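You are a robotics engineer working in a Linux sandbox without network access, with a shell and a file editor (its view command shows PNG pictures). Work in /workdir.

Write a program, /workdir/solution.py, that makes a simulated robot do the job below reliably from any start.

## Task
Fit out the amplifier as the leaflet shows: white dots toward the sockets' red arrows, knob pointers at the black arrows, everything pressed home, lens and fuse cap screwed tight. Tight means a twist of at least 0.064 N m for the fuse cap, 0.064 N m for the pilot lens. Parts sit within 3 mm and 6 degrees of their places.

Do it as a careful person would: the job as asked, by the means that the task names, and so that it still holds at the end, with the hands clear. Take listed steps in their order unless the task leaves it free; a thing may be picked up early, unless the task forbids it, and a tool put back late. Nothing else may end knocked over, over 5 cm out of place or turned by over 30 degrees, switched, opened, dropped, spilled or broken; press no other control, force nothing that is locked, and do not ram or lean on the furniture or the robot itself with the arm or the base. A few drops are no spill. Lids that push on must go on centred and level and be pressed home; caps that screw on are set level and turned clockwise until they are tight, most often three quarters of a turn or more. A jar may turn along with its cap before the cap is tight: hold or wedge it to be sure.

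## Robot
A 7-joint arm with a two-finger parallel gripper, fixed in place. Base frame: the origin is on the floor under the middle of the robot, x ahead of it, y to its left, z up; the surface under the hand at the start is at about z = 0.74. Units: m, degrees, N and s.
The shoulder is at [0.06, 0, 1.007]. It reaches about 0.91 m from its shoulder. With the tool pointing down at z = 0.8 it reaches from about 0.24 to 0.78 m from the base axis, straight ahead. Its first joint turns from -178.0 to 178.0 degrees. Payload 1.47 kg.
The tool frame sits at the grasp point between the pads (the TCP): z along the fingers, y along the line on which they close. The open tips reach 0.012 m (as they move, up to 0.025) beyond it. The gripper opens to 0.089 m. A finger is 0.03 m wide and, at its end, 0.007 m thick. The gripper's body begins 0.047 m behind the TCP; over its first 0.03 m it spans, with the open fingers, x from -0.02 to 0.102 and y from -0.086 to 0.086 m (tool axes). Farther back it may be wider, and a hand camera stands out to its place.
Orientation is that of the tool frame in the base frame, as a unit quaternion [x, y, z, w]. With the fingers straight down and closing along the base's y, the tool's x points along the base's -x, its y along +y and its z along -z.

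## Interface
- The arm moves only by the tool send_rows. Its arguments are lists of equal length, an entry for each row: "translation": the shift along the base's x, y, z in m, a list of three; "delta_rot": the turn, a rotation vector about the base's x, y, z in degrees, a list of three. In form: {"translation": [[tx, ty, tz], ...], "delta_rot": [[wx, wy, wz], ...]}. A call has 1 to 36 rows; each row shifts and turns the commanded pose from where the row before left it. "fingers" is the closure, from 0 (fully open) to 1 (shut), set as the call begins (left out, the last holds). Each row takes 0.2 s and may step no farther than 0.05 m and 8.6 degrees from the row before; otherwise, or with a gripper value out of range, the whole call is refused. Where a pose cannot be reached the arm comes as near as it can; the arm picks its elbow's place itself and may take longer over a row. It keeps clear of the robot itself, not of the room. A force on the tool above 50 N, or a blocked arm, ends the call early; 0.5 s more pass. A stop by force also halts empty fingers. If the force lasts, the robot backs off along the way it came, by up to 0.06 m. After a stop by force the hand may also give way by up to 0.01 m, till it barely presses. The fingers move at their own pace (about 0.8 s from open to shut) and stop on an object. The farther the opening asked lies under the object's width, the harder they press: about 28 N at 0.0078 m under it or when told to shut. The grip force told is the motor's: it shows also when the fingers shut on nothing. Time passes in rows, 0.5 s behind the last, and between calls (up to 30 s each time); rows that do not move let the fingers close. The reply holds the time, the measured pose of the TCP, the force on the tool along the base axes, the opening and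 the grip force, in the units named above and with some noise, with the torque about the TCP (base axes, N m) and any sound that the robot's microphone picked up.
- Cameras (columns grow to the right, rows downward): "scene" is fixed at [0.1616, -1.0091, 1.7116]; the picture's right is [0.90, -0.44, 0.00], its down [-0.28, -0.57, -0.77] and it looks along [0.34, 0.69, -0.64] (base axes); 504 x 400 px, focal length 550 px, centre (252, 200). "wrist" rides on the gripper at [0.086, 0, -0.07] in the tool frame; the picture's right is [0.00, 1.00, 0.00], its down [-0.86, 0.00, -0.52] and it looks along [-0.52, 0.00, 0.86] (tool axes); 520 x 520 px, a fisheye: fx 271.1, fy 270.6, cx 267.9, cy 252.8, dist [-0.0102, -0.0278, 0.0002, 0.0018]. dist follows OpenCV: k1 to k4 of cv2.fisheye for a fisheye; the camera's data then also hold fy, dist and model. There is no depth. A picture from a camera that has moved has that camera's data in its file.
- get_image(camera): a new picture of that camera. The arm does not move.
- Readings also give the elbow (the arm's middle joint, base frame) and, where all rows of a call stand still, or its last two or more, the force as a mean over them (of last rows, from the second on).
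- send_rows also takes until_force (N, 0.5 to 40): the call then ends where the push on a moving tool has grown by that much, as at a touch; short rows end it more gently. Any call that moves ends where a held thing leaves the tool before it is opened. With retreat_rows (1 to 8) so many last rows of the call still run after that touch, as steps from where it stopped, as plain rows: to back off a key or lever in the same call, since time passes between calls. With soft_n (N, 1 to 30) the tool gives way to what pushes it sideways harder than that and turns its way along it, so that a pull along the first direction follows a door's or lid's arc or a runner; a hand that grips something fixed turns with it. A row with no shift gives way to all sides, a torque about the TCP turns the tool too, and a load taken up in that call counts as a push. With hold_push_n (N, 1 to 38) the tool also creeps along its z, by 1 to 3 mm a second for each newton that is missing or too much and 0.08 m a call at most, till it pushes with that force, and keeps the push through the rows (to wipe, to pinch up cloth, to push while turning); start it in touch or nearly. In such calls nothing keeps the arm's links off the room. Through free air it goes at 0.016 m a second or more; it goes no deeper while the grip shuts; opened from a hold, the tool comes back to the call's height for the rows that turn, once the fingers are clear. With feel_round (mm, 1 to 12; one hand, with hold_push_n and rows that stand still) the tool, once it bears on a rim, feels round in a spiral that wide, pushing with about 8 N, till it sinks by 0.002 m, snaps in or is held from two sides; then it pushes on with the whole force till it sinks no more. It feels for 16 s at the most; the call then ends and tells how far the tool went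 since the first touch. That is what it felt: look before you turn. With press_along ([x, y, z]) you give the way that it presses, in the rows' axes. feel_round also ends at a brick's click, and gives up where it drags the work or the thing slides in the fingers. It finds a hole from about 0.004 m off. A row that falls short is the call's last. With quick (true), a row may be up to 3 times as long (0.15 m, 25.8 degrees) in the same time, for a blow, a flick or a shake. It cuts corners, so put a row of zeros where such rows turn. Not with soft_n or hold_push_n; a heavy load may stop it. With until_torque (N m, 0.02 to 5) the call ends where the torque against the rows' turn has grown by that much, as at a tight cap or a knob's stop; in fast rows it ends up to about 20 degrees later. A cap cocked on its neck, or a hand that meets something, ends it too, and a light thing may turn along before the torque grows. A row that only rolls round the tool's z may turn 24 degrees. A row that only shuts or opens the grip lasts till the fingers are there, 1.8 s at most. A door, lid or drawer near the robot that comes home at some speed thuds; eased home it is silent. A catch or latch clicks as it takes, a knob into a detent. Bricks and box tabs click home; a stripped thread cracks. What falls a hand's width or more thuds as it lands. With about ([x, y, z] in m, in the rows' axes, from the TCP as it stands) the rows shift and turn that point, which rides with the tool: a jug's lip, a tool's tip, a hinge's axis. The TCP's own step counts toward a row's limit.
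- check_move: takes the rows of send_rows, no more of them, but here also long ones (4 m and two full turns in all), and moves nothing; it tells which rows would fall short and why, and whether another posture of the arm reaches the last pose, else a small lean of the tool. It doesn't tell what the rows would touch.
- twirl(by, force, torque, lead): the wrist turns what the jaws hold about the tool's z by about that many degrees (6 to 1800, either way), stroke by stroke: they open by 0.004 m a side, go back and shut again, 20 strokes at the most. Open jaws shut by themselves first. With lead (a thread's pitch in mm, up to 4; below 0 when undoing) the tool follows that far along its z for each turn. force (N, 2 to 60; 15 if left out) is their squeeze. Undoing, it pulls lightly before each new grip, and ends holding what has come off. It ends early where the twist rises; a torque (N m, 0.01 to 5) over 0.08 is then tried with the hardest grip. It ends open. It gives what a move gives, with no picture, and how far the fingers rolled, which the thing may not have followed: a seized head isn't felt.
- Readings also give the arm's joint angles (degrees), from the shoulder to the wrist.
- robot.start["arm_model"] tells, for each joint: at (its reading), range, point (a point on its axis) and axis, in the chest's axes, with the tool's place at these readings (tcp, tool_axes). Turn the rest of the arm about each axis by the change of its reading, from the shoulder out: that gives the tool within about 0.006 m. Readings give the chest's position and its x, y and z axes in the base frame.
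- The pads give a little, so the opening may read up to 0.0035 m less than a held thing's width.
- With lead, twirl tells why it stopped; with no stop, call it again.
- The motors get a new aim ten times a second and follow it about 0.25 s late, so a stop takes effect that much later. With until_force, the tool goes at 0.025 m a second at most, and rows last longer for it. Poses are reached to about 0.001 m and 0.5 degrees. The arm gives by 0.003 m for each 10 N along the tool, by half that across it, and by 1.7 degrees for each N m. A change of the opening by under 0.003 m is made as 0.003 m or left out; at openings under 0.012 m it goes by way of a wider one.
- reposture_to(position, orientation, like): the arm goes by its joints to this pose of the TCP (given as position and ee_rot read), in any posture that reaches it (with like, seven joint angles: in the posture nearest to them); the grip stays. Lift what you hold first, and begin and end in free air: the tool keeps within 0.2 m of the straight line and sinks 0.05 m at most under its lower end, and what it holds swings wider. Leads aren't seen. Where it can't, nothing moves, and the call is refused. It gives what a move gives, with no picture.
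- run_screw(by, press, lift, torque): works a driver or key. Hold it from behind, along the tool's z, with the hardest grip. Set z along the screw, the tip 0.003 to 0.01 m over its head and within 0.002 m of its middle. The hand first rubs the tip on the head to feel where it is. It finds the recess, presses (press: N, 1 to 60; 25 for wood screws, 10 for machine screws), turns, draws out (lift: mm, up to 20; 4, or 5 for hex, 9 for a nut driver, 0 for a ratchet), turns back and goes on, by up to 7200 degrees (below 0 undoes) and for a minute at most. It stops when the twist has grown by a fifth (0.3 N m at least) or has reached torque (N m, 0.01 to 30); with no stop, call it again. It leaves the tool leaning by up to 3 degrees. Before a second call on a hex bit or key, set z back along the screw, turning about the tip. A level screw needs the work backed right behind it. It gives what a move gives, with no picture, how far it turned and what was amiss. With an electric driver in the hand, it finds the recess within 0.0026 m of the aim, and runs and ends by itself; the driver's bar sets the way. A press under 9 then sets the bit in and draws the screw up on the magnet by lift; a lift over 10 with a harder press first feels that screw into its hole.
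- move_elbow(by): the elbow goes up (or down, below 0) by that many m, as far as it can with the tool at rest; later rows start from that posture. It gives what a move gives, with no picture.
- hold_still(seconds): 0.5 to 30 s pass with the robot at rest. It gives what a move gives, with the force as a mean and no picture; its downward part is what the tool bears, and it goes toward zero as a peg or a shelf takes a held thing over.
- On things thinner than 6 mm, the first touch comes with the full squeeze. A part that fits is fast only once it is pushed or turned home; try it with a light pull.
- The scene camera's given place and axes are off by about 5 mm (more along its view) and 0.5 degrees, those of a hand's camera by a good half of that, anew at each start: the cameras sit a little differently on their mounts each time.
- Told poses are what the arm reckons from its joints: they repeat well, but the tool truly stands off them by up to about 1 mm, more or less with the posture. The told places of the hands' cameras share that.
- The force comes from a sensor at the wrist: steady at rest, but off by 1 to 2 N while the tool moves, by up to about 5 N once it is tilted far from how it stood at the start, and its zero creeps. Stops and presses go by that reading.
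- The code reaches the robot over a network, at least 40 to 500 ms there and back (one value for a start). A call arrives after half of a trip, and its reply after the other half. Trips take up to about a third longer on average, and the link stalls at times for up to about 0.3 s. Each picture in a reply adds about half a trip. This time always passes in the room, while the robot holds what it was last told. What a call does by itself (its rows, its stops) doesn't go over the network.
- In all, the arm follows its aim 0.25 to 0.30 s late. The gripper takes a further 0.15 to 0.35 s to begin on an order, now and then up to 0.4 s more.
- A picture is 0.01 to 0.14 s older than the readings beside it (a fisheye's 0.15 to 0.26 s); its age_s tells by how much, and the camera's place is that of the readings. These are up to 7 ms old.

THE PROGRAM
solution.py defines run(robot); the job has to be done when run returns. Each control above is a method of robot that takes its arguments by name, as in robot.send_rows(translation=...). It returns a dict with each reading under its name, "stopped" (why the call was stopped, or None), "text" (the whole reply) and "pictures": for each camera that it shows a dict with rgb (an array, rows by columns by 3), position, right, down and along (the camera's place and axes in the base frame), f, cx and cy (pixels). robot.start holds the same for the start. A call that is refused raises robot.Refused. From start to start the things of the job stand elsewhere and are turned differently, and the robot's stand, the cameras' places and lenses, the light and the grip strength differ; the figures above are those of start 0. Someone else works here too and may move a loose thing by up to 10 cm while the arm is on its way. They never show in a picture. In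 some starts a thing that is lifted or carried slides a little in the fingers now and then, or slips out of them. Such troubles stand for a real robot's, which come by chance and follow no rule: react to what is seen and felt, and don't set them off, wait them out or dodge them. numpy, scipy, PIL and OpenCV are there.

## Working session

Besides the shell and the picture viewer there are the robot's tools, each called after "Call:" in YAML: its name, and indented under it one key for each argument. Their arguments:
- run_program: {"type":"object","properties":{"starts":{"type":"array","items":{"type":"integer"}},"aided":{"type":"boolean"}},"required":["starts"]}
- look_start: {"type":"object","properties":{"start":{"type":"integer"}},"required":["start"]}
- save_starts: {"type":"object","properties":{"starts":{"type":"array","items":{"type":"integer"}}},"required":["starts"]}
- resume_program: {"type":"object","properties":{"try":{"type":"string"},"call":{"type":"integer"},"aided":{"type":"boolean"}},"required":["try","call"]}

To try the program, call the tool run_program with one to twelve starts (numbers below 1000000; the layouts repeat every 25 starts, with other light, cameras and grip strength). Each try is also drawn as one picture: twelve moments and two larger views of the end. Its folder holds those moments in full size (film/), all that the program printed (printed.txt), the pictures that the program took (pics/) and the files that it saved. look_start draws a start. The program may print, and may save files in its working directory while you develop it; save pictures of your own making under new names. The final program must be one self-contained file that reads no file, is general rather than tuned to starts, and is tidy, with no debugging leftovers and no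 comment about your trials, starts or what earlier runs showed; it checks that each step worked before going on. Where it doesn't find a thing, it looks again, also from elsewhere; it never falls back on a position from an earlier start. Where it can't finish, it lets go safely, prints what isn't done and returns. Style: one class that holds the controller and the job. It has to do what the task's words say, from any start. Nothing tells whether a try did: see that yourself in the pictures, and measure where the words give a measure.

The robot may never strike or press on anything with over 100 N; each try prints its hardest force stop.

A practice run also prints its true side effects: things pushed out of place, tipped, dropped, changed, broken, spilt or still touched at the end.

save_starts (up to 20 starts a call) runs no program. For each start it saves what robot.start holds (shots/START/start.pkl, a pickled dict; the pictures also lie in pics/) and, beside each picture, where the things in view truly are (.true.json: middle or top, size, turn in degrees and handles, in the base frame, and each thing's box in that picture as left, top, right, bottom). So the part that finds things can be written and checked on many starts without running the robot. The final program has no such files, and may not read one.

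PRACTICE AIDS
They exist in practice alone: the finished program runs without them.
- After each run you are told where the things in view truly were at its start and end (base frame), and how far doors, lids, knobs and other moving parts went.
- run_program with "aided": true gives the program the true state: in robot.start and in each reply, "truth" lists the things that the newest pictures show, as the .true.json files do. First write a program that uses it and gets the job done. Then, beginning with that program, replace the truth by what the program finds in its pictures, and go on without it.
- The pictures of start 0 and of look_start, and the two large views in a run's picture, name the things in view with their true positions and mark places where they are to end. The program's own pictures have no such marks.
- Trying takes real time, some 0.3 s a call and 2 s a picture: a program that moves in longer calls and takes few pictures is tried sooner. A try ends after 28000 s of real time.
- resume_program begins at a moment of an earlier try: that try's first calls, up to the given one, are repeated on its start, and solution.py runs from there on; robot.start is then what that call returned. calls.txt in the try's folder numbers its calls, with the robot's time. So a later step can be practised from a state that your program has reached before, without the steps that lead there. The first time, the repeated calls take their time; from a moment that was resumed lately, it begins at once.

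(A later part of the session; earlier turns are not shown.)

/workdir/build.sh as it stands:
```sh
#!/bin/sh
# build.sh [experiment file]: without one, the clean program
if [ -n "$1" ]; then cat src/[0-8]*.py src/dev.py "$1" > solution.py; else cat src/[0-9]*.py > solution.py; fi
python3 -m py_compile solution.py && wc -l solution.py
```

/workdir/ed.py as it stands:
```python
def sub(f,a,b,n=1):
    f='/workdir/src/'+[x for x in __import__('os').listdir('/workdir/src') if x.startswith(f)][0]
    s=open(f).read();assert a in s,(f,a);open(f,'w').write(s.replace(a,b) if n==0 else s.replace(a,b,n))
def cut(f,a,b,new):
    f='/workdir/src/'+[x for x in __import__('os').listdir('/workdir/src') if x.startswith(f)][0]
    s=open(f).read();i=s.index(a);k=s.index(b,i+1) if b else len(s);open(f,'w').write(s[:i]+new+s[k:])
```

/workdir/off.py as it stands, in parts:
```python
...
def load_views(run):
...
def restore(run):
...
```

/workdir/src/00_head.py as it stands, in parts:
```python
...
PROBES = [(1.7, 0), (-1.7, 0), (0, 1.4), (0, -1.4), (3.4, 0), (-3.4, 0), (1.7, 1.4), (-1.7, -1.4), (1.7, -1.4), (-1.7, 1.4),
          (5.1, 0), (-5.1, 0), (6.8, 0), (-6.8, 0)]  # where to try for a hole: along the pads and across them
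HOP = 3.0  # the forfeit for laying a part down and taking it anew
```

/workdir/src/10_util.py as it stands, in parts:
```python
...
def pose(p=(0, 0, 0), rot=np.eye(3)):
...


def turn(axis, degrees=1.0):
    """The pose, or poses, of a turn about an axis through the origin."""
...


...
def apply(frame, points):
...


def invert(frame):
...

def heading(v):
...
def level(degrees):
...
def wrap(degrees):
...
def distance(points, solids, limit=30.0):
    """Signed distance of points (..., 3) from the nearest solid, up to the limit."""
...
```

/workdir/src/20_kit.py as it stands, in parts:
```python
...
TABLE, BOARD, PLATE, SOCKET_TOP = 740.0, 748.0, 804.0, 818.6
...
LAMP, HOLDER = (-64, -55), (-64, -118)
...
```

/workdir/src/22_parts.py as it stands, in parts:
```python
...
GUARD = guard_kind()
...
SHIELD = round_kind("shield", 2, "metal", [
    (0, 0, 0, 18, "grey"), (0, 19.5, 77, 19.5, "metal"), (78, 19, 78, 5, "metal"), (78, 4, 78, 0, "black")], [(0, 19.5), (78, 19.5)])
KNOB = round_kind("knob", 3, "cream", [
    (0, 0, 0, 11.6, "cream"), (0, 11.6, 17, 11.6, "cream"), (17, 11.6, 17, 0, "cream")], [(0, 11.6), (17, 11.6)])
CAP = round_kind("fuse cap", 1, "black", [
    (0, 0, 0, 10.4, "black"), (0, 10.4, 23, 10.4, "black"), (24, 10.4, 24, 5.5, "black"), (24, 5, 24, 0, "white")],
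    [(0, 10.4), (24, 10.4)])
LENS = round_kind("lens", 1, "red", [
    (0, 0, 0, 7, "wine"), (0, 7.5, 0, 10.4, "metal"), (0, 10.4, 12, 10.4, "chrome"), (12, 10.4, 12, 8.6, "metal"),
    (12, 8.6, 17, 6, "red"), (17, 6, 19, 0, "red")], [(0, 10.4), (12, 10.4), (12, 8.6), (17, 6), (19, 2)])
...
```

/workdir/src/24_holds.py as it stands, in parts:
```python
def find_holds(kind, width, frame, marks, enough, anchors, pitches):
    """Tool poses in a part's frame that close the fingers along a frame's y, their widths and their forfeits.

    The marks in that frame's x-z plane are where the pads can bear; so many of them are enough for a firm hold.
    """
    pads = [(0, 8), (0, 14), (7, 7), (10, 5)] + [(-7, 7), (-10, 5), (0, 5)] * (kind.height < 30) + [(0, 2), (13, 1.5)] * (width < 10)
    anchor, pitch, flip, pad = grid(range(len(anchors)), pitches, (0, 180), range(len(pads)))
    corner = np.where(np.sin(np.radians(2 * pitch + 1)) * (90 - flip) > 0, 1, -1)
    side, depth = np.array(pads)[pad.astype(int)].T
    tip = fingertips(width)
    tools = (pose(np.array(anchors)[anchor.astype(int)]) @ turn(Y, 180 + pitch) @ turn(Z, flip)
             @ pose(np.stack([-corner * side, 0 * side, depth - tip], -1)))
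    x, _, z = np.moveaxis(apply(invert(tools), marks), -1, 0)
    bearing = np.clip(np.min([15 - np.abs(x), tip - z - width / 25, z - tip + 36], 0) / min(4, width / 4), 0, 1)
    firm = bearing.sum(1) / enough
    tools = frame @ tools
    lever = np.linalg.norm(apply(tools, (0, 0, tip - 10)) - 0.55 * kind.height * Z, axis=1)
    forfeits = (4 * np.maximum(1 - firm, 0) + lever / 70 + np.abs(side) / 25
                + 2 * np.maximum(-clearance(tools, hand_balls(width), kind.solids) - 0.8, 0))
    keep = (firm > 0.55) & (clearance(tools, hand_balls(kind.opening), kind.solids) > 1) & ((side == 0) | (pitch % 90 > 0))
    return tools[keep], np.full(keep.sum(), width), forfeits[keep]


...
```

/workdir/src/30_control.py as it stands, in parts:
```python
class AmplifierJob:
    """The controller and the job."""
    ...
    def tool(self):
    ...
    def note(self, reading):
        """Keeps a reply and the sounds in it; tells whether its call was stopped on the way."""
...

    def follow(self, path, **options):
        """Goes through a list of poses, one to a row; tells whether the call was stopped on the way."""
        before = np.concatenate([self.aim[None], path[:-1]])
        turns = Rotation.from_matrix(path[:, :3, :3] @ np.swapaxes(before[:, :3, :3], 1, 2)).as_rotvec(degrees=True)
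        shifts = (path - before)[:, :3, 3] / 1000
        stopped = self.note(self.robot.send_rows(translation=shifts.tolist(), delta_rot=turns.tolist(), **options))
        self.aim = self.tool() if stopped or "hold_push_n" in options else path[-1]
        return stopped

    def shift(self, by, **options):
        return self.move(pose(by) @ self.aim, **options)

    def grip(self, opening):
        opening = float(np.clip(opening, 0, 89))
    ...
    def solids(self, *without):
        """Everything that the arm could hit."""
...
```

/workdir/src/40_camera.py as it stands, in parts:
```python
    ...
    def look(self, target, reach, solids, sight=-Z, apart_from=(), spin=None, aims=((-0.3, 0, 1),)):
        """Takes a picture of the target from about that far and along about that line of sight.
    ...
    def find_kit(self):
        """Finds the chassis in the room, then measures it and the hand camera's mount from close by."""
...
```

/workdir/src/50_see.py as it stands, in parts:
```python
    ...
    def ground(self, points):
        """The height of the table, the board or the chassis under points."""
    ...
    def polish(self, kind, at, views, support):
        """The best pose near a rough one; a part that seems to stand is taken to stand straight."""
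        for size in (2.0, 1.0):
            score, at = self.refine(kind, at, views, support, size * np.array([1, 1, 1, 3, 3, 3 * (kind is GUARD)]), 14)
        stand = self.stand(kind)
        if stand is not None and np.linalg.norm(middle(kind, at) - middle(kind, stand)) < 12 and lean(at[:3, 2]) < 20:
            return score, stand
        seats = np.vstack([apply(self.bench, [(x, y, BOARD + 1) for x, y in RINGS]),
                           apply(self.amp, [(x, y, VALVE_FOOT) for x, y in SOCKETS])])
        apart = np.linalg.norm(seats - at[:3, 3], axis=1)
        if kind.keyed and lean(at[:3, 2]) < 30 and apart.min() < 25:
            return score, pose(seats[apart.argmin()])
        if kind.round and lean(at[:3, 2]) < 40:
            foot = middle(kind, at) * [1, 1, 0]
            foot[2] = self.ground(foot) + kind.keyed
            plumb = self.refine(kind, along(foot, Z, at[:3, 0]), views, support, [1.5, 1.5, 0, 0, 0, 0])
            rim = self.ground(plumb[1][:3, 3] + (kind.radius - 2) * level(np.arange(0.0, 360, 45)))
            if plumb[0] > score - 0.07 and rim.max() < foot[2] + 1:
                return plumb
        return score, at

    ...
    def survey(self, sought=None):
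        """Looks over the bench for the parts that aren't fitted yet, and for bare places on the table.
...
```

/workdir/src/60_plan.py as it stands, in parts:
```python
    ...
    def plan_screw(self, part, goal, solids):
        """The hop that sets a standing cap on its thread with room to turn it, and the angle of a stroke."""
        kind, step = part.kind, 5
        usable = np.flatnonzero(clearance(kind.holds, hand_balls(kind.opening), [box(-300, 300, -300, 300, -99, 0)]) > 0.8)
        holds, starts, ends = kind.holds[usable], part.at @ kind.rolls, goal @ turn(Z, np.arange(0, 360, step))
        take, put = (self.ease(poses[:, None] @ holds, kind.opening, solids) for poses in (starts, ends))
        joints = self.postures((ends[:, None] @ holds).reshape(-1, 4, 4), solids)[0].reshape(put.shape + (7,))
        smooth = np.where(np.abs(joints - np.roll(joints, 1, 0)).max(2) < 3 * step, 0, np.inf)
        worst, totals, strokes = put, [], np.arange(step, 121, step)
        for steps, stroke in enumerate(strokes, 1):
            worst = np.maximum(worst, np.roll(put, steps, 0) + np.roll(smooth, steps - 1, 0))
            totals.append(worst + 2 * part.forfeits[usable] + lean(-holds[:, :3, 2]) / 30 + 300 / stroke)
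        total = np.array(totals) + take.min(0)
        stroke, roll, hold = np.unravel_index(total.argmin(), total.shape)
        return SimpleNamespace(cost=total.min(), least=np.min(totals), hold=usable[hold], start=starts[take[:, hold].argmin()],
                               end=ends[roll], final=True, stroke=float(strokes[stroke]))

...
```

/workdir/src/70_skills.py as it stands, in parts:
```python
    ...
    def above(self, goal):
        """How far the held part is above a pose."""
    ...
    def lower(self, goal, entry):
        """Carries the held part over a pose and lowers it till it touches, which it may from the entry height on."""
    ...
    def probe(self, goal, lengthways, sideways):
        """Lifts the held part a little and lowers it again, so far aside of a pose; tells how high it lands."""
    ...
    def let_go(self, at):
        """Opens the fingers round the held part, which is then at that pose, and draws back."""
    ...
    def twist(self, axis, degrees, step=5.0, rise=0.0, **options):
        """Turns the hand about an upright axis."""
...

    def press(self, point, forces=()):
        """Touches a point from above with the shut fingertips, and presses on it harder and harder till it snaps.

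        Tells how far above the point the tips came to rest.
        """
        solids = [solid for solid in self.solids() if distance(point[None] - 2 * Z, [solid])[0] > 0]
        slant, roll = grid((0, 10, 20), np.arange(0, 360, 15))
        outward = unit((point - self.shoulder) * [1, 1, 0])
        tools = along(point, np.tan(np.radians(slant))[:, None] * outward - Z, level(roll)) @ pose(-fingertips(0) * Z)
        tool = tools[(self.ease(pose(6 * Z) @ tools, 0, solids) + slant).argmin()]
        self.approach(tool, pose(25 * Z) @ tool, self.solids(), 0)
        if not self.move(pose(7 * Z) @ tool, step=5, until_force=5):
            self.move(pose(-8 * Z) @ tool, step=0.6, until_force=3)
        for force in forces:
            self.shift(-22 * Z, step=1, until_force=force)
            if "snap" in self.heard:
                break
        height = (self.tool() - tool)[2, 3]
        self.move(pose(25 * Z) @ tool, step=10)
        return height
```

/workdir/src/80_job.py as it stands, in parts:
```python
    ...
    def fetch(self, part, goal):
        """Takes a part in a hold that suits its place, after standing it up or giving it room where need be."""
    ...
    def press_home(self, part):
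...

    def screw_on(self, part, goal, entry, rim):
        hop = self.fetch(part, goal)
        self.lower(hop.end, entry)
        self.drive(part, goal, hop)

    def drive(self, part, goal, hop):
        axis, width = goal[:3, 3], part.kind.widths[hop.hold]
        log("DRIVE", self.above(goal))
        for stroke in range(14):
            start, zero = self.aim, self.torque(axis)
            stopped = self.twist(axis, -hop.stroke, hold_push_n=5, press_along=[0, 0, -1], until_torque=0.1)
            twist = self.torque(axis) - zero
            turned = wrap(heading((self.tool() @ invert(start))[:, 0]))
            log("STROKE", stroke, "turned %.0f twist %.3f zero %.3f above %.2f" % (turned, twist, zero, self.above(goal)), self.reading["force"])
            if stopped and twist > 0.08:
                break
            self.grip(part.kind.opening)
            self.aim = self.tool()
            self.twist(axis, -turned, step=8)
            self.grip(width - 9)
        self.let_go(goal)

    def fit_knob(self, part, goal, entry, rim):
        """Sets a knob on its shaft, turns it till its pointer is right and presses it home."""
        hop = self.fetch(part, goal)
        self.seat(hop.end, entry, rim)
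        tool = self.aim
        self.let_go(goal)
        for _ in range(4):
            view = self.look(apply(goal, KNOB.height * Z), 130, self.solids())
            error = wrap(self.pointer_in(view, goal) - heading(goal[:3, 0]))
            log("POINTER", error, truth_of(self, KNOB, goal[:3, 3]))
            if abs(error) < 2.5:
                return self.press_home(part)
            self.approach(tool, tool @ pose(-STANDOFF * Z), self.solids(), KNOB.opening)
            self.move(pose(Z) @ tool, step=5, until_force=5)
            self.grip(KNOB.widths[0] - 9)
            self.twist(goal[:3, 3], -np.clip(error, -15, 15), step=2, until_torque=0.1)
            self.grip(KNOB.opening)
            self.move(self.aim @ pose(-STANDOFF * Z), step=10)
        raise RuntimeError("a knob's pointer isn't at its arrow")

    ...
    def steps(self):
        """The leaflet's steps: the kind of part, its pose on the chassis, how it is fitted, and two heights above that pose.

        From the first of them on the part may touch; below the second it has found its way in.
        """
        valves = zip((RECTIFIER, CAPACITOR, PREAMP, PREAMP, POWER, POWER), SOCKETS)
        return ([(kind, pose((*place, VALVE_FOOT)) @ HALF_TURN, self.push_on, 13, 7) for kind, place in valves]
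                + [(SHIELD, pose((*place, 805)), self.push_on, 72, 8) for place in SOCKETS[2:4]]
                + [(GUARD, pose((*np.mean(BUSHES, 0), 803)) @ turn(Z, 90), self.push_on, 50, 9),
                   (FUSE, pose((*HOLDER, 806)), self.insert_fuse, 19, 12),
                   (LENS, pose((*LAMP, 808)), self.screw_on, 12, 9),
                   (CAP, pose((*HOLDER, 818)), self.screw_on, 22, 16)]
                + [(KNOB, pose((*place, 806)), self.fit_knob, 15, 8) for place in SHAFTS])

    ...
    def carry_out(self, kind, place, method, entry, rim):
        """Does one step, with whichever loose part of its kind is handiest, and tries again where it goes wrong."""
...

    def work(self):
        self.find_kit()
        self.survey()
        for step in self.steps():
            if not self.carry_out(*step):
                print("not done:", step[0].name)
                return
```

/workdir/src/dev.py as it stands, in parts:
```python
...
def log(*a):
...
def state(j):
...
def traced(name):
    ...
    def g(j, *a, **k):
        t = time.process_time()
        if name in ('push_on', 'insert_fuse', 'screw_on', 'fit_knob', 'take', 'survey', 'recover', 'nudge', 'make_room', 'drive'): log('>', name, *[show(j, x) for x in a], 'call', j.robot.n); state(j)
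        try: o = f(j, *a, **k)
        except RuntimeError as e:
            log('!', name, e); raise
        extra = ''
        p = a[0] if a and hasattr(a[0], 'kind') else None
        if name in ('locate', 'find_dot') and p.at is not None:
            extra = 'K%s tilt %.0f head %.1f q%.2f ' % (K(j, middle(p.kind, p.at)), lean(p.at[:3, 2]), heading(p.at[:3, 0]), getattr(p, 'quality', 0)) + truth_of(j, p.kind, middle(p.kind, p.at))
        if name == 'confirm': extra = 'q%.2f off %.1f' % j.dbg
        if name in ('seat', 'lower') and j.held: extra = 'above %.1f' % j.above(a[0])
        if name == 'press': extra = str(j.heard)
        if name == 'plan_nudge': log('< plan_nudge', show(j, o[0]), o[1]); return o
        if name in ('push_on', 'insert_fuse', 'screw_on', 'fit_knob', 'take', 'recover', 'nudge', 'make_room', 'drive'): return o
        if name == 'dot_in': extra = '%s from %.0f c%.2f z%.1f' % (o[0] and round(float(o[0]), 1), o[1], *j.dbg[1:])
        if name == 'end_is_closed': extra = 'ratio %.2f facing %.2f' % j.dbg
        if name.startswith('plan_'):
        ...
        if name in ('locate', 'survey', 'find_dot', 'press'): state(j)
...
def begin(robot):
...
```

```bash
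cd /workdir; grep -E "^(PROBE|PULL|STROKE|STEP|TOP|END|MOVED|!|<|>|Trace)|heard" runs/020_start7/log.txt | cut -c1-170
```

```text
< check_chassis  [564.6  30.4   1.5] 0.02 
< locate . K[ -43.  -326.5  759.8] tilt 18 head 0.1 q0.79 TRUE d[ 0.3  0.1 -4.2] tilt 0 yaw 169.0 ft [0.748, 0.767] 
< plan_hop hop(6.3/0.0 final) lean 33>15 end K[-225. -405.  749.] pitch 15  cpu3
> take lens hop(6.3/0.0 rest) call 11
< confirm  q0.60 off 1.7 
< lower  above 5.3 
< locate . K[-224.8 -406.8  749.5] tilt 0 head -0.0 q0.73 TRUE d[ 0.1 -0.5 -1. ] tilt 0 yaw 169.0 ft [0.74, 0.759] 
< plan_screw hop(5.4/3.7 final) lean 0>0 end K[-64. -55. 817.] pitch 0 120.0 
> take lens hop(5.4/3.7 final) call 32
< confirm  q0.63 off 0.6 
< lower  above 1.2 
PROBE (1, 0) 1.2 [-0.2, -0.2, -0.6]
PROBE (1.7, 0) 1.4 [-0.4, -0.4, -0.2]
PROBE (2.5, 0) 5.1 [-0.4, -0.3, -0.3]
PROBE (3.4, 0) 6.1 [-0.2, -0.2, 0.1]
PROBE (-1, 0) 1.4 [0.1, -0.7, 0.1]
PROBE (-1.7, 0) 1.4 [-0.4, -0.2, 0.2]
PROBE (-2.5, 0) 5.0 [-0.1, -0.8, 0.1]
PROBE (0, 1) 1.6 [2.6, -1.3, -0.7]
PROBE (0, 1.7) 1.6 [0.8, 0.0, 0.0]
PROBE (0, 2.5) 1.7 [-0.3, -0.1, -0.2]
PROBE (0, -1) 5.4 [-0.7, -0.4, -0.2]
PROBE (0, -1.7) 6.0 [-0.7, -0.3, -0.1]
PROBE (0, -2.5) 6.3 [-0.8, -0.4, -0.1]
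PROBE (0, 0) 4.4 [-0.3, -0.2, -0.4]
PULL 0 False 8.4 [-1.3, -0.1, 2.1] [-0.4, -0.1, -0.5]
PULL 5 False 9.0 [-0.4, -0.4, -0.2] [-0.5, -0.2, -0.6]
PULL 10 False 9.7 [-0.5, -0.2, -0.3] [-0.3, -0.3, -0.5]
PULL 20 False 10.4 [-0.5, -0.1, -0.3] [-0.5, -0.3, -0.4]
PULL 30 False 10.0 [-0.4, -0.2, -0.2] [-0.3, -0.2, -0.5]
PULL 45 False 10.9 [-0.2, -0.1, -0.5] [-0.4, -0.1, -0.2]
PULL 60 False 11.6 [-0.5, -0.1, -0.1] [-0.3, -0.1, -0.2]
PULL 90 False 11.5 [-0.2, -0.2, -0.4] [-0.1, -0.2, -0.2]
PULL 120 False 11.8 [-0.3, -0.1, -0.3] [-0.2, 0.1, -0.3]
STROKE 0 turned 120 torque -0.009 zero 0.010 above 9.1 [-2.3, -1.8, 3.1] 17.7
STROKE 1 turned 120 torque 0.002 zero 0.010 above 9.1 [-1.9, -2.1, 3.0] 17.2
STROKE 2 turned 120 torque 0.002 zero 0.000 above 8.9 [-1.7, -2.7, 2.7] 17.2
STROKE 3 turned 120 torque 0.013 zero 0.000 above 8.5 [0.1, -3.5, 0.1] 17.2
STROKE 4 turned 120 torque 0.003 zero 0.010 above 8.2 [0.1, -3.2, 0.0] 17.2
STROKE 5 turned 115 torque -0.030 zero 0.000 above 8.1 [0.1, -0.3, 0.2] 17.2
STEP 0 0.090 [-0.3, -0.4, 0.1]
STEP 1 0.110 [-0.3, -0.3, 0.0]
STEP 2 0.110 [-0.1, -0.3, 0.2]
STEP 3 0.100 [0.0, -0.2, 0.1]
STEP 4 0.100 [-0.1, -0.2, 0.0]
STEP 5 0.120 [-0.1, -0.2, 0.2]
< press -2.32 set() 
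TOP -2.3160039019807073
END lens TRUE d[ 0.4 -0.4 -2. ] tilt 0 yaw 166.0 ft [0.807, 0.826]
< check_chassis  [564.6  30.8   1.5] 0.02 
< locate . K[-108.3 -294.9  760. ] tilt 0 head 0.0 q0.89 TRUE d[ 0.6 -0.8 -1.5] tilt 0 yaw -66.0 ft [0.748, 0.772] 
< plan_screw hop(3.1/2.7 final) lean 0>0 end K[ -64. -118.  830.] pitch 0 120.0 
> take fuse cap hop(3.1/2.7 final) call 159
< confirm  q0.87 off 0.1 
< lower  above 3.4 
PROBE (1, 0) 3.6 [0.2, 0.0, 0.0]
PROBE (1.7, 0) 6.1 [0.0, 0.2, 0.1]
PROBE (2.5, 0) 5.6 [-0.3, 0.0, 0.4]
PROBE (3.4, 0) 9.4 [-1.1, 0.7, -0.3]
PROBE (-1, 0) 3.5 [0.4, 0.0, 0.3]
PROBE (-1.7, 0) 3.6 [0.2, -0.1, -0.2]
PROBE (-2.5, 0) 6.4 [0.4, -0.6, 0.5]
PROBE (0, 1) 3.8 [2.0, 1.8, 0.1]
PROBE (0, 1.7) 3.8 [0.1, -0.1, 0.0]
PROBE (0, 2.5) 6.0 [2.2, 1.5, -0.2]
PROBE (0, -1) 4.4 [0.6, 0.3, 0.2]
PROBE (0, -1.7) 4.4 [0.2, -0.1, -0.1]
PROBE (0, -2.5) 4.7 [0.1, -0.2, 0.0]
PROBE (0, 0) 4.4 [0.1, -0.3, 0.3]
PULL 0 False 8.2 [-0.3, -0.2, 2.2] [0.1, -0.3, -0.1]
PULL 5 False 9.1 [-0.5, 0.0, 2.8] [0.0, -0.2, -0.1]
PULL 10 False 9.0 [0.0, -0.1, 0.2] [0.1, -0.2, 0.0]
PULL 20 True 4.1 [0.2, -0.4, 0.2] [0.1, -0.2, -0.4]
PULL 30 True 4.1 [-2.3, -1.3, 2.6] [-0.2, -1.2, -0.1]
PULL 45 True 3.9 [-2.5, -2.6, 2.3] [-1.4, -2.8, 0.4]
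PULL 60 True 3.9 [-4.9, -1.1, 3.1] [-1.2, -1.0, -0.5]
PULL 90 True 4.0 [-5.4, -0.8, 2.7] [-4.3, -1.3, 1.1]
   #216 t489 send_ K[ -64.8 -118.2  850.7] F[-5.5 -0.9  3.2] w20.4/28  ['heard: crash']
PULL 120 True 3.8 [-5.5, -0.9, 3.2] [-4.1, -1.3, 0.5]
STROKE 0 turned 120 torque -0.008 zero -0.000 above 4.1 [-6.6, -1.4, 3.5] 20.7
STROKE 1 turned 121 torque -0.009 zero 0.000 above 3.8 [-4.2, -1.9, 1.1] 20.7
STROKE 2 turned 120 torque 0.011 zero -0.000 above 3.8 [-3.5, -1.5, 1.8] 20.7
STROKE 3 turned 120 torque -0.019 zero -0.000 above 4.0 [-1.2, -2.6, 0.7] 20.7
STROKE 4 turned 120 torque 0.052 zero -0.010 above 4.0 [-1.8, -2.8, 0.8] 20.7
STROKE 5 turned 9 torque -0.090 zero -0.000 above 4.3 [-0.2, -0.6, 0.0] 20.7
STEP 0 0.090 [0.0, -0.6, -0.1]
STEP 1 0.090 [0.1, -0.4, 0.2]
STEP 2 0.100 [0.0, -0.4, 0.1]
STEP 3 0.110 [0.3, -0.1, -0.1]
STEP 4 0.110 [-0.1, -0.1, -0.2]
STEP 5 0.110 [0.1, -0.3, 0.0]
STEP 6 0.220 [0.0, -0.1, -0.1]
< press -1.22 set() 
TOP -1.2160039019807982
MOVED power valve [ 11596.2  -3109.1 -60001.5] tilt 90 yaw 155.0 call 278
MOVED fuse cap [ -63.6 -117.8  828.5] tilt 0 yaw -6.0 call 278
END fuse cap TRUE d[ 0.4  0.2 -1.5] tilt 0 yaw -6.0 ft [0.818, 0.842]
```

```bash
cd /workdir; cat > t_roll.py <<'E'
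from off import *
run='runs/'+sys.argv[1];j=restore(sys.argv[3] if len(sys.argv)>3 else run);L=load_views(run)
for i,rec in enumerate(L):
    for t in rec[1].get('truth') or []:
        if sys.argv[2] in t['name']:
            c=apply(invert(j.amp),1000*np.array(t['centre']))
            if c[1]<-200: print(i,rec[0],rec[2]['clock'],c,t['tilt'],t['yaw'])
E
python3 t_roll.py 020_start7 power runs/019_start7; grep -n -A14 "take fuse cap" runs/020_start7/log.txt | cut -c1-140; awk '/PROBE \(0, 0\) 4.4 \[-0.3/,/PULL 20/' runs/020_start7/log.txt | cut -c1-130 | head -20
```

```text
0 3 130.5 [-107.6 -353.1  760.5] 102 -147.0
1 7 134.8 [-107.6 -353.1  760.5] 102 -147.0
2 11 138.7 [-107.6 -353.1  760.5] 102 -147.0
3 17 150.8 [-107.6 -353.1  760.5] 102 -147.0
4 29 172.2 [-107.6 -353.1  760.5] 102 -147.0
5 32 175.2 [-107.6 -353.1  760.5] 102 -147.0
6 35 178.8 [-107.6 -353.1  760.5] 102 -147.0
7 149 388.6 [-106.6 -354.1  760.5] 102 -149.0
8 152 391.8 [-106.6 -354.1  760.5] 102 -149.0
9 156 395.5 [-106.6 -354.1  760.5] 102 -149.0
10 159 398.5 [-106.6 -354.1  760.5] 102 -149.0
11 163 405.2 [-106.6 -354.1  760.5] 102 -149.0
12 278 605.7 [ 11594.7  -3115.9 -60001.5] 90 155.0
183:> take fuse cap hop(3.1/2.7 final) call 159
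184-   #160 t403 send_ K[ -87.1 -283.2  843.4] F[-0.5 -0.5 -0.1] w28.7/0 {'fingers': 0.676} 
185-   #161 t404 swing K[-108. -295.  826.] q[-35  13   1 126  -1  41  87] dq1 
186-   #163 pic11 wrist
187-< confirm  q0.87 off 0.1 
188-   #164 t408 send_ K[-108.9 -295.2  776.9] F[ 0.1 -0.3  0.1] w28.7/0 {'until_force': 7} 
189-   #165 t410 send_ K[-109.  -295.2  776.9] F[ 0.1 -0.2  0. ] w20.7/23 {'fingers': 0.867} 
190-   #166 t412 send_ K[-108.4 -295.2  817.2] F[ 0.   0.  -0.1] w20.7/23 {'until_force': 15} 
191-   #167 t414 swing K[ -64. -118.  896.] q[-16   1   5 128   0  52  34] dq5 
192-   #168 t415 send_ K[ -63.8 -118.5  872.5] F[ 0.1 -0.2  0. ] w20.7/22 {'until_force': 5} 
193-   #169 t420 send_ K[ -63.6 -118.2  850.3] F[ 0.2 -0.6  0.4] w20.7/22 {'until_force': 4} ["stopped in row 20: the force on the tool chan
194-< lower  above 3.4 
195-   #170 t421 send_ K[ -63.5 -118.2  850.5] F[0.2 0.  0. ] w20.7/22 {'until_force': 4} ["stopped in row 2: the force on the tool changed 
196-PROBE (1, 0) 3.6 [0.2, 0.0, 0.0]
197-   #171 t423 send_ K[ -62.4 -119.7  853. ] F[0.  0.2 0.1] w20.7/22 {'until_force': 4} ["stopped in row 5: the force on the tool changed 
PROBE (0, 0) 4.4 [-0.3, -0.2, -0.4]
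   #57 t218 send_ K[-63.1 -55.9 839.2] F[-1.3 -0.1  2.1] w20.7/22  
   #58 t220 send_ K[-63.5 -55.2 843.2] F[-0.4 -0.1 -0.5] w20.7/23 {'until_force': 4} 
PULL 0 False 8.4 [-1.3, -0.1, 2.1] [-0.4, -0.1, -0.5]
   #59 t222 send_ K[-63.2 -55.2 839.8] F[-0.5  0.  -0.3] w20.7/22  
   #60 t223 send_ K[-63.1 -55.3 839.3] F[-0.5 -0.3  0.4] w20.7/23  
   #61 t224 send_ K[-63.5 -55.6 839.1] F[-0.4 -0.4 -0.2] w20.7/22  
   #62 t226 send_ K[-63.5 -55.8 843.8] F[-0.5 -0.2 -0.6] w20.7/22 {'until_force': 4} 
PULL 5 False 9.0 [-0.4, -0.4, -0.2] [-0.5, -0.2, -0.6]
   #63 t228 send_ K[-63.6 -55.5 840.1] F[-0.4 -0.1 -0.4] w20.7/22  
   #64 t228 send_ K[-63.5 -55.7 838.9] F[-0.4 -0.1 -0.1] w20.7/23  
   #65 t229 send_ K[-63.6 -55.6 838.8] F[-0.5 -0.2 -0.3] w20.7/23  
   #66 t232 send_ K[-63.  -55.8 844.5] F[-0.3 -0.3 -0.5] w20.7/23 {'until_force': 4} 
PULL 10 False 9.7 [-0.5, -0.2, -0.3] [-0.3, -0.3, -0.5]
   #67 t233 send_ K[-63.  -55.7 840.9] F[-0.4 -0.2 -0.5] w20.7/22  
   #68 t234 send_ K[-63.1 -55.7 839.8] F[-0.2 -0.1 -0.5] w20.7/23  
   #69 t236 send_ K[-63.1 -55.7 839.7] F[-0.5 -0.1 -0.3] w20.7/23  
   #70 t238 send_ K[-63.4 -55.9 845.2] F[-0.5 -0.3 -0.4] w20.7/22 {'until_force': 4} 
PULL 20 False 10.4 [-0.5, -0.1, -0.3] [-0.5, -0.3, -0.4]
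```

View /workdir/runs/020_start7/film.png

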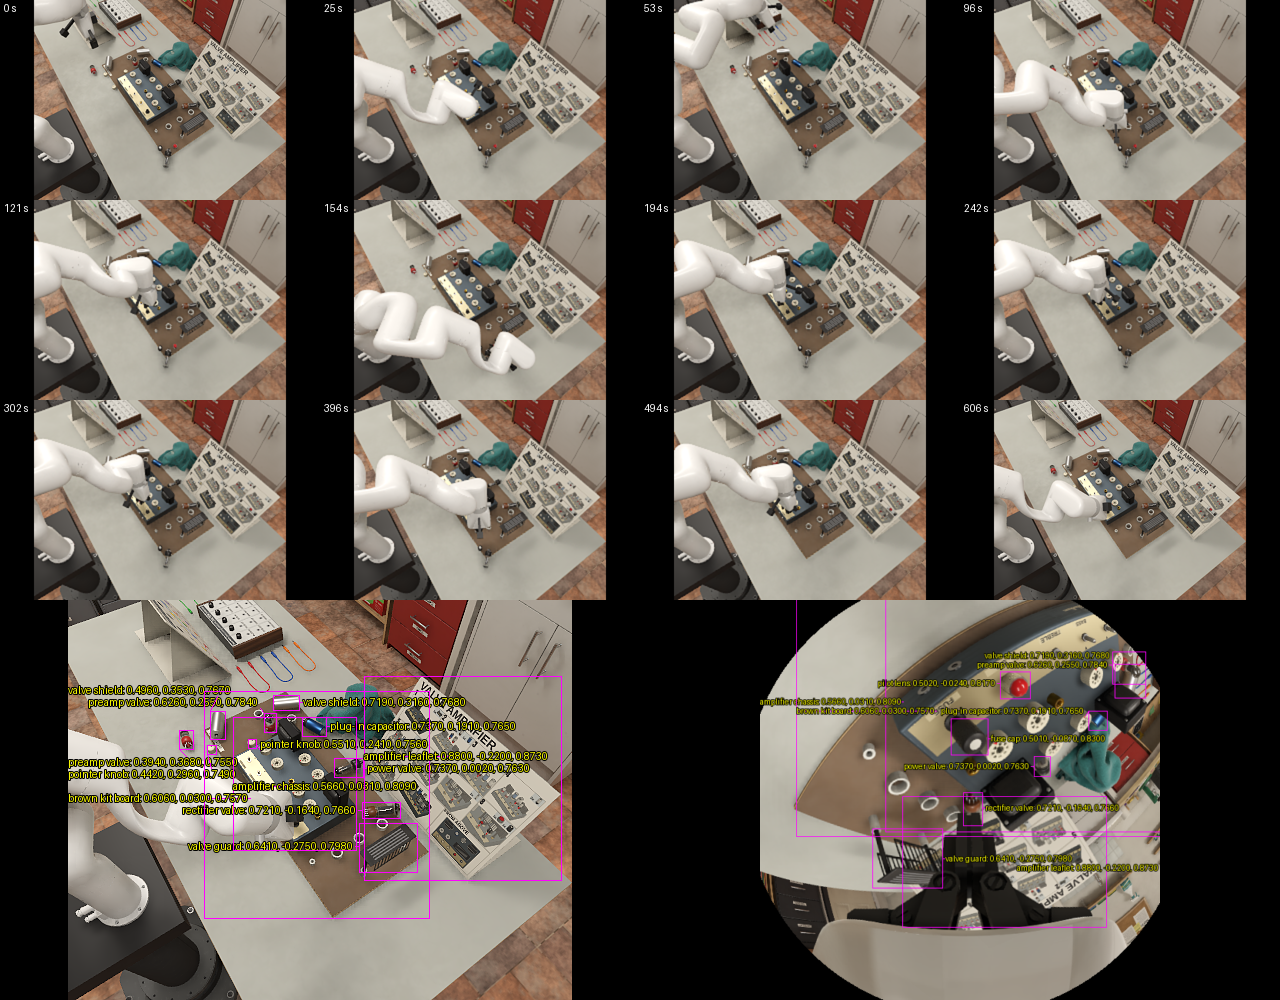

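```bash
cd /workdir; sed -n '130,142p' runs/020_start7/calls.txt | cut -c1-330; python3 - <<'E'
import pickle
s=pickle.load(open('/workdir/runs/020_start7/start.pkl','rb'))
print([k for k in s]); print(s['text'][:1500])
E
```

```text
130 218.0 s send_rows
131 220.4 s send_rows
132 221.8 s send_rows
133 222.7 s send_rows
134 223.7 s send_rows
135 226.1 s send_rows
136 227.6 s send_rows
137 228.4 s send_rows
138 229.4 s send_rows
139 231.8 s send_rows
140 233.3 s send_rows
141 234.1 s send_rows
142 235.6 s send_rows
['stopped', 'text', 'clock', 'position', 'ee_rot', 'force', 'moment', 'grip_width', 'finger_force', 'joint angles', 'elbow', 'chest position', 'chest axes', 'taken', 'truth', 'pictures', 'arm_model']
taken
```

```bash
cd /workdir; cat > exp/m7.py <<'E'

def run(robot):
    r, j = begin(robot)
    try:
        j.shift(-30 * Z)
        for name, up, down in (('A', dict(step=0.6), dict(step=5)), ('B', dict(step=0.6, until_force=4), dict(step=5)), ('C', dict(step=1, until_force=4), dict(step=5)),
                               ('D', dict(step=5), dict(step=1, until_force=4)), ('E', dict(step=1), dict(step=1)), ('F', dict(step=0.6, until_force=4), dict(step=1.3))):
            out = []
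            for _ in range(6):
                j.shift(5 * Z, **up); a = (j.tool() - j.aim)[2, 3]
                j.shift(-5 * Z, **down); out.append('%.1f/%.1f' % (a, (j.tool() - j.aim)[2, 3]))
            log('CYC', name, *out, (j.tool() - j.aim)[:3, 3])
        axis = j.aim[:3, 3] + [14, 0, 0]
        for name, opt in (('T', {}), ('U', dict(until_torque=0.2))):
            out = []
            for _ in range(5):
                j.twist(axis, -100, **opt); j.twist(axis, 100, step=8)
                out.append('%s %.1f' % ((j.tool() - j.aim)[:3, 3], heading((j.tool() @ invert(j.aim))[:, 0])))
            log('CYC', name, *out)
    except Exception:
        log(traceback.format_exc()[-700:])
E
sh build.sh exp/m7.py
```

```text
1801 solution.py
```

Call:
run_program:
  starts: [7]
  aided: true

```text
start 7: the program ran to its end; ended at 192 s after 93 calls; force stops 0; side effects: none; picture: runs/021_start7/film.png
truly, at the start (base frame, m): cartridge fuse middle [0.49, -0.18, 0.764], turned -90.0 degrees; plug-in capacitor middle [0.736, 0.191, 0.765], turned 19.0 degrees; rectifier valve middle [0.72, -0.165, 0.766], turned 76.0 degrees; preamp valve middle [0.625, 0.255, 0.784], turned -70.0 degrees; preamp valve middle [0.394, 0.368, 0.755], turned -177.0 degrees; power valve middle [0.737, 0.001, 0.763], turned -101.0 degrees; power valve middle [0.457, -0.323, 0.762], turned -147.0 degrees; valve shield middle [0.495, 0.353, 0.767], turned 148.0 degrees; valve shield middle [0.718, 0.315, 0.768], turned -117.0 degrees; valve guard middle [0.64, -0.275, 0.798], turned 0.0 degrees; fuse cap middle [0.457, -0.265, 0.76], turned -66.0 degrees; pilot lens middle [0.522, -0.296, 0.757], turned 169.0 degrees; pointer knob middle [0.55, 0.24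, 0.756], turned -65.0 degrees; pointer knob middle [0.441, 0.183, 0.749], turned 36.0 degrees; pointer knob middle [0.442, 0.296, 0.749], turned -60.0 degrees; amplifier chassis middle [0.565, 0.03, 0.809], turned -90.0 degrees
truly, at the end (base frame, m): cartridge fuse middle [0.49, -0.18, 0.764], turned -90.0 degrees; plug-in capacitor middle [0.736, 0.191, 0.765], turned 19.0 degrees; rectifier valve middle [0.72, -0.165, 0.766], turned 76.0 degrees; preamp valve middle [0.625, 0.255, 0.784], turned -70.0 degrees; preamp valve middle [0.394, 0.368, 0.755], turned -177.0 degrees; power valve middle [0.737, 0.001, 0.763], turned -101.0 degrees; power valve middle [0.457, -0.323, 0.762], turned -147.0 degrees; valve shield middle [0.495, 0.353, 0.767], turned 148.0 degrees; valve shield middle [0.718, 0.315, 0.768], turned -117.0 degrees; valve guard middle [0.64, -0.275, 0.798], turned 0.0 degrees; fuse cap middle [0.457, -0.265, 0.76], turned -66.0 degrees; pilot lens middle [0.522, -0.296, 0.757], turned 169.0 degrees; pointer knob middle [0.55, 0.24, 0.756], turned -65.0 degrees; pointer knob middle [0.441, 0.183, 0.749], turned 36.0 degrees; pointer knob middle [0.442, 0.296, 0.749], turned -60.0 degrees; amplifier chassis middle [0.565, 0.03, 0.809], turned -90.0 degrees
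```

```bash
cd /workdir; grep -E "CYC|Error" runs/021_start7/log.txt
```

```text
CYC A 0.2/0.9 0.9/0.7 0.9/1.5 1.6/1.9 2.5/2.0 2.1/2.2 [-0.1  0.5  2.2]
CYC B 3.2/3.1 2.9/3.8 3.9/3.4 4.5/3.9 4.8/4.0 4.5/4.5 [0.1 0.1 4.5]
CYC C 5.3/4.9 5.2/4.7 4.8/4.5 5.7/4.4 5.2/4.7 4.8/4.4 [0.1 0.3 4.4]
CYC D 5.2/4.4 4.9/4.1 5.0/5.3 4.7/5.3 5.5/5.0 4.5/4.8 [0.3 0.3 4.8]
CYC E 5.0/5.0 5.0/5.0 4.9/4.8 4.6/5.0 4.8/5.1 5.1/4.7 [0.4 0.  4.7]
CYC F 4.7/4.7 5.8/5.8 6.9/6.8 6.9/7.2 7.9/8.0 8.6/8.2 [ 0.  -0.4  8.2]
CYC T [0.1 0.3 8.7] 0.3 [-0.3  0.4  8.9] -0.1 [-0.4  0.5  8.5] 0.1 [0.4 0.7 9.2] -0.1 [0.1 0.6 8.5] -0.2
CYC U [0.3 1.1 8.2] -0.3 [-0.1  1.4  8.9] -0.2 [0.2 0.8 8.8] -0.1 [0.6 1.6 7.9] -0.3 [-0.1  0.9  8.6] -0.1
```

```bash
cd /workdir
python3 - <<'E'
from ed import *
cut('30','    def follow(self','    def shift(self','''    def follow(self, path, **options):
        """Goes through a list of poses, one to a row, in whole tenths of a mm and of a degree; tells whether it was stopped."""
        shifts, turns, aim = [], [], self.aim
        for goal in path:
            shifts.append(np.round((goal - aim)[:3, 3], 1))
            turns.append(np.round(Rotation.from_matrix(goal[:3, :3] @ aim[:3, :3].T).as_rotvec(degrees=True), 1))
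            aim = pose(aim[:3, 3] + shifts[-1], turn(turns[-1])[:3, :3] @ aim[:3, :3])
        stopped = self.note(self.robot.send_rows(
            translation=np.round(np.array(shifts) / 1000, 4).tolist(), delta_rot=np.array(turns).tolist(), **options))
        self.aim = self.tool() if stopped or "hold_push_n" in options else aim
        return stopped

''')
sub('24','''& ((side == 0) | (pitch % 90 > 0))''','''& (
        (side == 0) | (pitch % 90 > 0) | ((pitch == 0) & (kind in (CAP, LENS))))''')
cut('80','    def screw_on(self','    def fit_knob','''    def screw_on(self, part, goal, entry, rim):
        """Sets the lens or the fuse cap on its neck and turns it, stroke by stroke, till it is tight."""
        hop = self.fetch(part, goal)
        start = self.catch_thread(hop, entry, rim)
        axis, width, total = goal[:3, 3], part.kind.widths[hop.hold], 0.0
        part.at, self.held, self.load = goal, None, np.zeros((0, 4))
        while total < 1500:
            total += self.turned(start)
            self.grip(part.kind.opening)
            self.twist(axis, self.turned(start), step=8)
            zero = self.torque(axis)
            self.grip(width - 9)
            if abs(self.width() - width) > 4.5:
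                break
            if self.tighten(axis, start, hop.stroke, zero):
                log("TIGHT", total + self.turned(start))
                self.held = part
                self.let_go(goal)
                if abs(self.press(apply(goal, part.kind.height * Z)) + 0.5) > 2:
                    raise RuntimeError(f"the {part.kind.name} isn't down on its seat")
                return
        self.grip(part.kind.opening)
        raise RuntimeError(f"the {part.kind.name} didn't get tight")

''')
sub('70','''    def press(self, point''','''    def turned(self, start):
        """How far the hand has turned clockwise since it was at a pose."""
        return wrap(heading((start @ invert(self.aim))[:, 0]))

    def catch_thread(self, hop, entry, rim):
        """Sets the held cap on its neck and turns it till it withstands a light pull; tells where the turn began."""
        axis = hop.end[:3, 3]
        self.lower(hop.end, entry)
        for aside in [(0, 0)] + PROBES:
            if (self.probe(hop.end, *aside) if any(aside) else self.above(hop.end)) < rim:
                start = self.aim
                self.shift(-1.2 * Z)
                cocked = self.twist(axis, -min(hop.stroke, 50), step=3, until_torque=0.1)
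                if not cocked and self.shift(6 * Z, step=0.5, until_force=4):
                    return start
                self.twist(axis, self.turned(start))
        raise RuntimeError(f"the {self.held.kind.name} didn't catch its thread")

    def tighten(self, axis, start, stroke, zero):
        """One stroke on a thread, in small steps once it gets stiff; tells whether the cap is tight."""
        stiff = False
        while stroke - self.turned(start) > 1.5:
            left = stroke - self.turned(start)
            if stiff:
                stopped = self.twist(axis, -min(left, 3))
            else:
                stopped = self.twist(axis, -left, rise=-left * LEAD / 360, until_torque=0.09)
            torque = self.torque(axis) - zero
            log("STROKE %.0f %s %.3f" % (self.turned(start), stopped, torque), self.reading["force"], self.width())
            if torque > TIGHT:
                return True
            stiff = stopped or torque > TIGHT / 2
        return False

    def press(self, point''')
sub('00','''HOP = 3.0''','''TIGHT = 0.095  # the twist, in N m, to which the lens and the fuse cap are screwed
LEAD = 1.5  # how far they sink in a turn
HOP = 3.0''')
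sub('80','(LENS, pose((*LAMP, 808)), self.screw_on, 12, 9)','(LENS, pose((*LAMP, 807)), self.screw_on, 12, 5.2)')
sub('80','self.screw_on, 22, 16)','self.screw_on, 22, 5.6)')
sub('50','''            rim = self.ground(plumb[1][:3, 3] + (kind.radius - 2) * level(np.arange(0.0, 360, 45)))
            if plumb[0] > score - 0.07 and rim.max() < foot[2] + 1:
''','''            ring = level(np.arange(0.0, 360, 30))
            rim = self.ground(plumb[1][:3, 3] + (kind.radius - 2) * ring)
            open_ground = np.abs(distance(plumb[1][:3, 3] + (kind.radius + 3) * ring + 3 * Z, support) - 3).max() < 0.5
            if plumb[0] > score - (0.2 if open_ground else 0.07) and rim.max() < foot[2] + 1:
''')
E
grep -n "kind in (CAP, LENS)" src/24_holds.py; cat t_plan.py; cat t_scr.py
```

```text
23:        (side == 0) | (pitch % 90 > 0) | ((pitch == 0) & (kind in (CAP, LENS))))
from t_sur import *
exec(open('src/dev.py').read().split('def show')[0].split('TRUE =')[1].split('\n',1)[1])
for s in sys.argv[1].split(','):
    j=restore(f'runs/012_start{s}');j.bare=pickle.load(open(f'tmp/bare{s}.pkl','rb'));t0=time.time();o=[]
    for p,at in zip(j.parts,pickle.load(open(f'tmp/sur{s}.pkl','rb'))): p.at=at
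    txt=[]
    def take(p,hop):
        h=p.kind.holds[hop.hold];txt.append('%s%.1f/%d>%d%s'%('' if p is cur else p.kind.name[:3],hop.cost,lean(-(hop.start@h)[:3,2]),lean(-(hop.end@h)[:3,2]),'s%d'%hop.stroke if hasattr(hop,'stroke') else ''));j.held=p
    def set_down(at):
        j.held.at=pose(at[:3,3]*[1,1,0]+j.ground(at[:3,3])*Z) if j.held.kind.height<30 and lean(at[:3,2])<30 else at
    def nudge(p):
        tool,sh=j.plan_nudge(p,j.solids(p))
        if tool is None: raise RuntimeError('NONE')
        roll=abs(unit(sh)@p.at[:3,2])<.3;txt.append('ROLL' if roll else 'PUSH');p.at=pose(sh/2 if roll else sh-6*unit(sh))@p.at
    j.take,j.set_down,j.nudge=take,set_down,nudge
    j.examine=lambda p:[0];j.find_dot=lambda p:None;j.pointer_in=lambda v,a:np.random.rand()*360
    for k,pl,*_ in j.steps():
        cur=[p for p in j.parts if p.kind is k and not p.fitted][0];txt.clear()
        if cur.at is None: txt.append('missing')
        else:
            try: j.fetch(cur,j.amp@pl)
            except RuntimeError as e: txt.append('!!'+str(e))
        cur.at=j.amp@pl;cur.fitted=True;o.append(k.name[:3]+' '+' '.join(txt))
    print(s,'%.0fs'%(time.time()-t0),' | '.join(o),flush=True)
from off import *
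for s in (7,14):
  j=restore(f'runs/012_start{s}');j.bare=pickle.load(open(f'tmp/bare{s}.pkl','rb'));print(j.amp[:3,3])
  for k,pl,*_ in j.steps()[:10]:
    p=[q for q in j.parts if q.kind is k and not q.fitted][0];p.at=j.amp@pl;p.fitted=True
  for k,place,foot in ((LENS,LAMP,808),):
    p=[q for q in j.parts if q.kind is k][0];S=j.solids(p);goal=j.amp@pose((*place,foot));p.at=j.table_spots(p,1)[0]
    take,put=(j.ease(P[:,None]@k.holds,k.opening,S) for P in (p.at@k.rolls,goal@k.rolls))
    for h in range(len(k.holds)):
        H=k.holds[h];C=apply(H,np.array([(x,0,fingertips(20.8)) for x in (-15,15)]))
        if np.isfinite(put[:,h]).any() or (s==7 and np.isfinite(take[:,h]).any()): print(k.name,h,'lean %.0f'%lean(-H[:3,2]),C[C[:,2].argmin()][[0,2]],'f%.1f take %.1f'%(k.forfeits[h],take[:,h].min()),''.join('.' if not np.isfinite(x) else str(min(9,int(x))) for x in put[:,h]))
```

```bash
cd /workdir; python3 - <<'E'
from ed import *
sub('60','np.arange(step, 121, step)','np.arange(step, 121, step)')
sub('60','+ 300 / stroke)','+ (300 / stroke if stroke >= 25 else np.inf))')
cut('80','    def work(self):',None,'''    def secure(self):
        """Presses the guard, the shields and the knobs home anew when something was heard to pop loose."""
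        if "pop" in self.heard:
            self.heard.clear()
            for part in self.parts:
                if part.fitted and part.kind in (GUARD, SHIELD, KNOB):
                    self.press_home(part)
                    self.heard.discard("snap")

    def work(self):
        """Does the leaflet's steps in their order, and prints those that are left undone."""
        steps = self.steps()
        try:
            self.find_kit()
            self.survey()
            while steps and self.carry_out(*steps[0]):
                steps.pop(0)
                self.secure()
        except (RuntimeError, self.robot.Refused) as trouble:
            print(f"stopped: {trouble}")
        if self.held is not None:
            self.shift(-250 * Z, step=8, until_force=4)
            self.grip(self.held.kind.opening)
        self.shift(80 * Z, until_force=15)
        print("not done: " + ", ".join(step[0].name for step in steps) if steps else "the amplifier is fitted out")
''')
open('/workdir/src/90_run.py','w').write('''

def run(robot):
    AmplifierJob(robot).work()
''')
E
cat > exp/full.py <<'E'

def run(robot):
    r, j = begin(robot)
    fk = j.find_kit
    def find():
        fk(); pickle.dump((j.amp, j.eye), open('cal.pkl', 'wb')); log('KIT', j.amp[:3, 3], heading(j.amp[:, 0]))
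    j.find_kit = find
    try:
        j.work()
        for y in (70, -70): j.look(apply(j.amp, (-20, y, PLATE + 30)), 230, j.solids(), 0.5 * j.amp[:3, 0] - Z)
    except Exception:
        log(traceback.format_exc()[-900:])
    state(j); log('CPU', time.process_time())
E
sed -i "s/'recover', 'nudge', 'make_room', 'drive'): log('>'/'recover', 'nudge', 'make_room', 'secure'): log('>'/" src/dev.py; sh build.sh exp/full.py; (python3 t_plan.py 14,7 > tmp/p1.txt & python3 t_plan.py 15,13 > tmp/p2.txt; wait); cat tmp/p1.txt tmp/p2.txt
```

```text
1855 solution.py
14 45s rec ROLL 9.1/25>19 3.7/26>60 0.4/0>0 | cap 4.5/60>30 0.4/0>0 | pre 9.0/12>12 4.5/63>30 0.4/0>0 | pre 8.6/23>75 0.6/0>0 | pow 0.3/6>0 | pow ROLL PUSH 8.2/20>75 0.4/0>0 | shi 3.6/15>75 0.7/0>0 | shi 2.0/38>45 0.3/0>0 | gua 9.2/35>60 3.7/75>15 | fus 1.0/0>0 | len 14.6/0>0s30 | fus 10.0/0>0s45 | kno 4.5/0>0 | kno 1.6/0>0 | kno 2.3/0>0
7 49s rec 7.6/15>4 3.4/41>45 0.5/0>0 | cap ROLL 6.5/15>75 0.5/0>0 | pre 7.3/17>75 0.5/0>0 | pre 0.8/0>0 | pow 4.1/58>45 0.4/0>0 | pow 7.6/0>1 3.8/61>30 0.5/0>0 | shi 5.7/14>0 2.1/45>45 0.4/0>0 | shi 2.7/29>60 0.2/0>0 | gua 0.8/0>0 | fus 1.3/0>0 | len 13.3/15>15s50 | fus 7.7/15>15s70 | kno 1.3/0>0 | kno 2.6/15>15 1.4/0>0 | kno 2.4/15>15 2.9/0>0
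15 40s rec 8.4/20>19 3.6/56>30 0.5/0>0 | cap ROLL 9.1/14>15 4.8/30>60 0.9/0>0 | pre 8.6/3>3 4.5/63>30 0.8/0>0 | pre 0.9/0>0 | pow 9.3/12>14 4.5/61>30 0.6/0>0 | pow 0.8/0>0 | shi 3.2/21>75 0.4/0>0 | shi 4.0/60>30 0.3/0>0 | gua 0.8/0>0 | fus 1.2/0>0 | len 12.9/15>15s50 | fus 7.5/15>15s70 | kno 2.5/0>0 | kno 2.4/0>0 | kno 2.9/0>0
13 49s rec 5.9/24>60 0.7/0>0 | cap 10.0/28>30 4.7/30>60 0.8/0>0 | pre 8.1/1>3 4.2/63>30 0.7/0>0 | pre 5.4/28>60 0.8/0>0 | pow 5.0/60>30 0.7/0>0 | pow 7.2/21>75 0.7/0>0 | shi 6.4/14>15 2.5/30>60 0.5/0>0 | shi 4.2/34>60 0.5/0>0 | gua 10.3/59>30 3.7/75>15 | fus 1.4/0>0 | len 13.3/15>15s50 | fus 7.7/15>15s70 | kno 1.8/0>0 | kno 1.6/0>0 | kno 2.5/0>0
```

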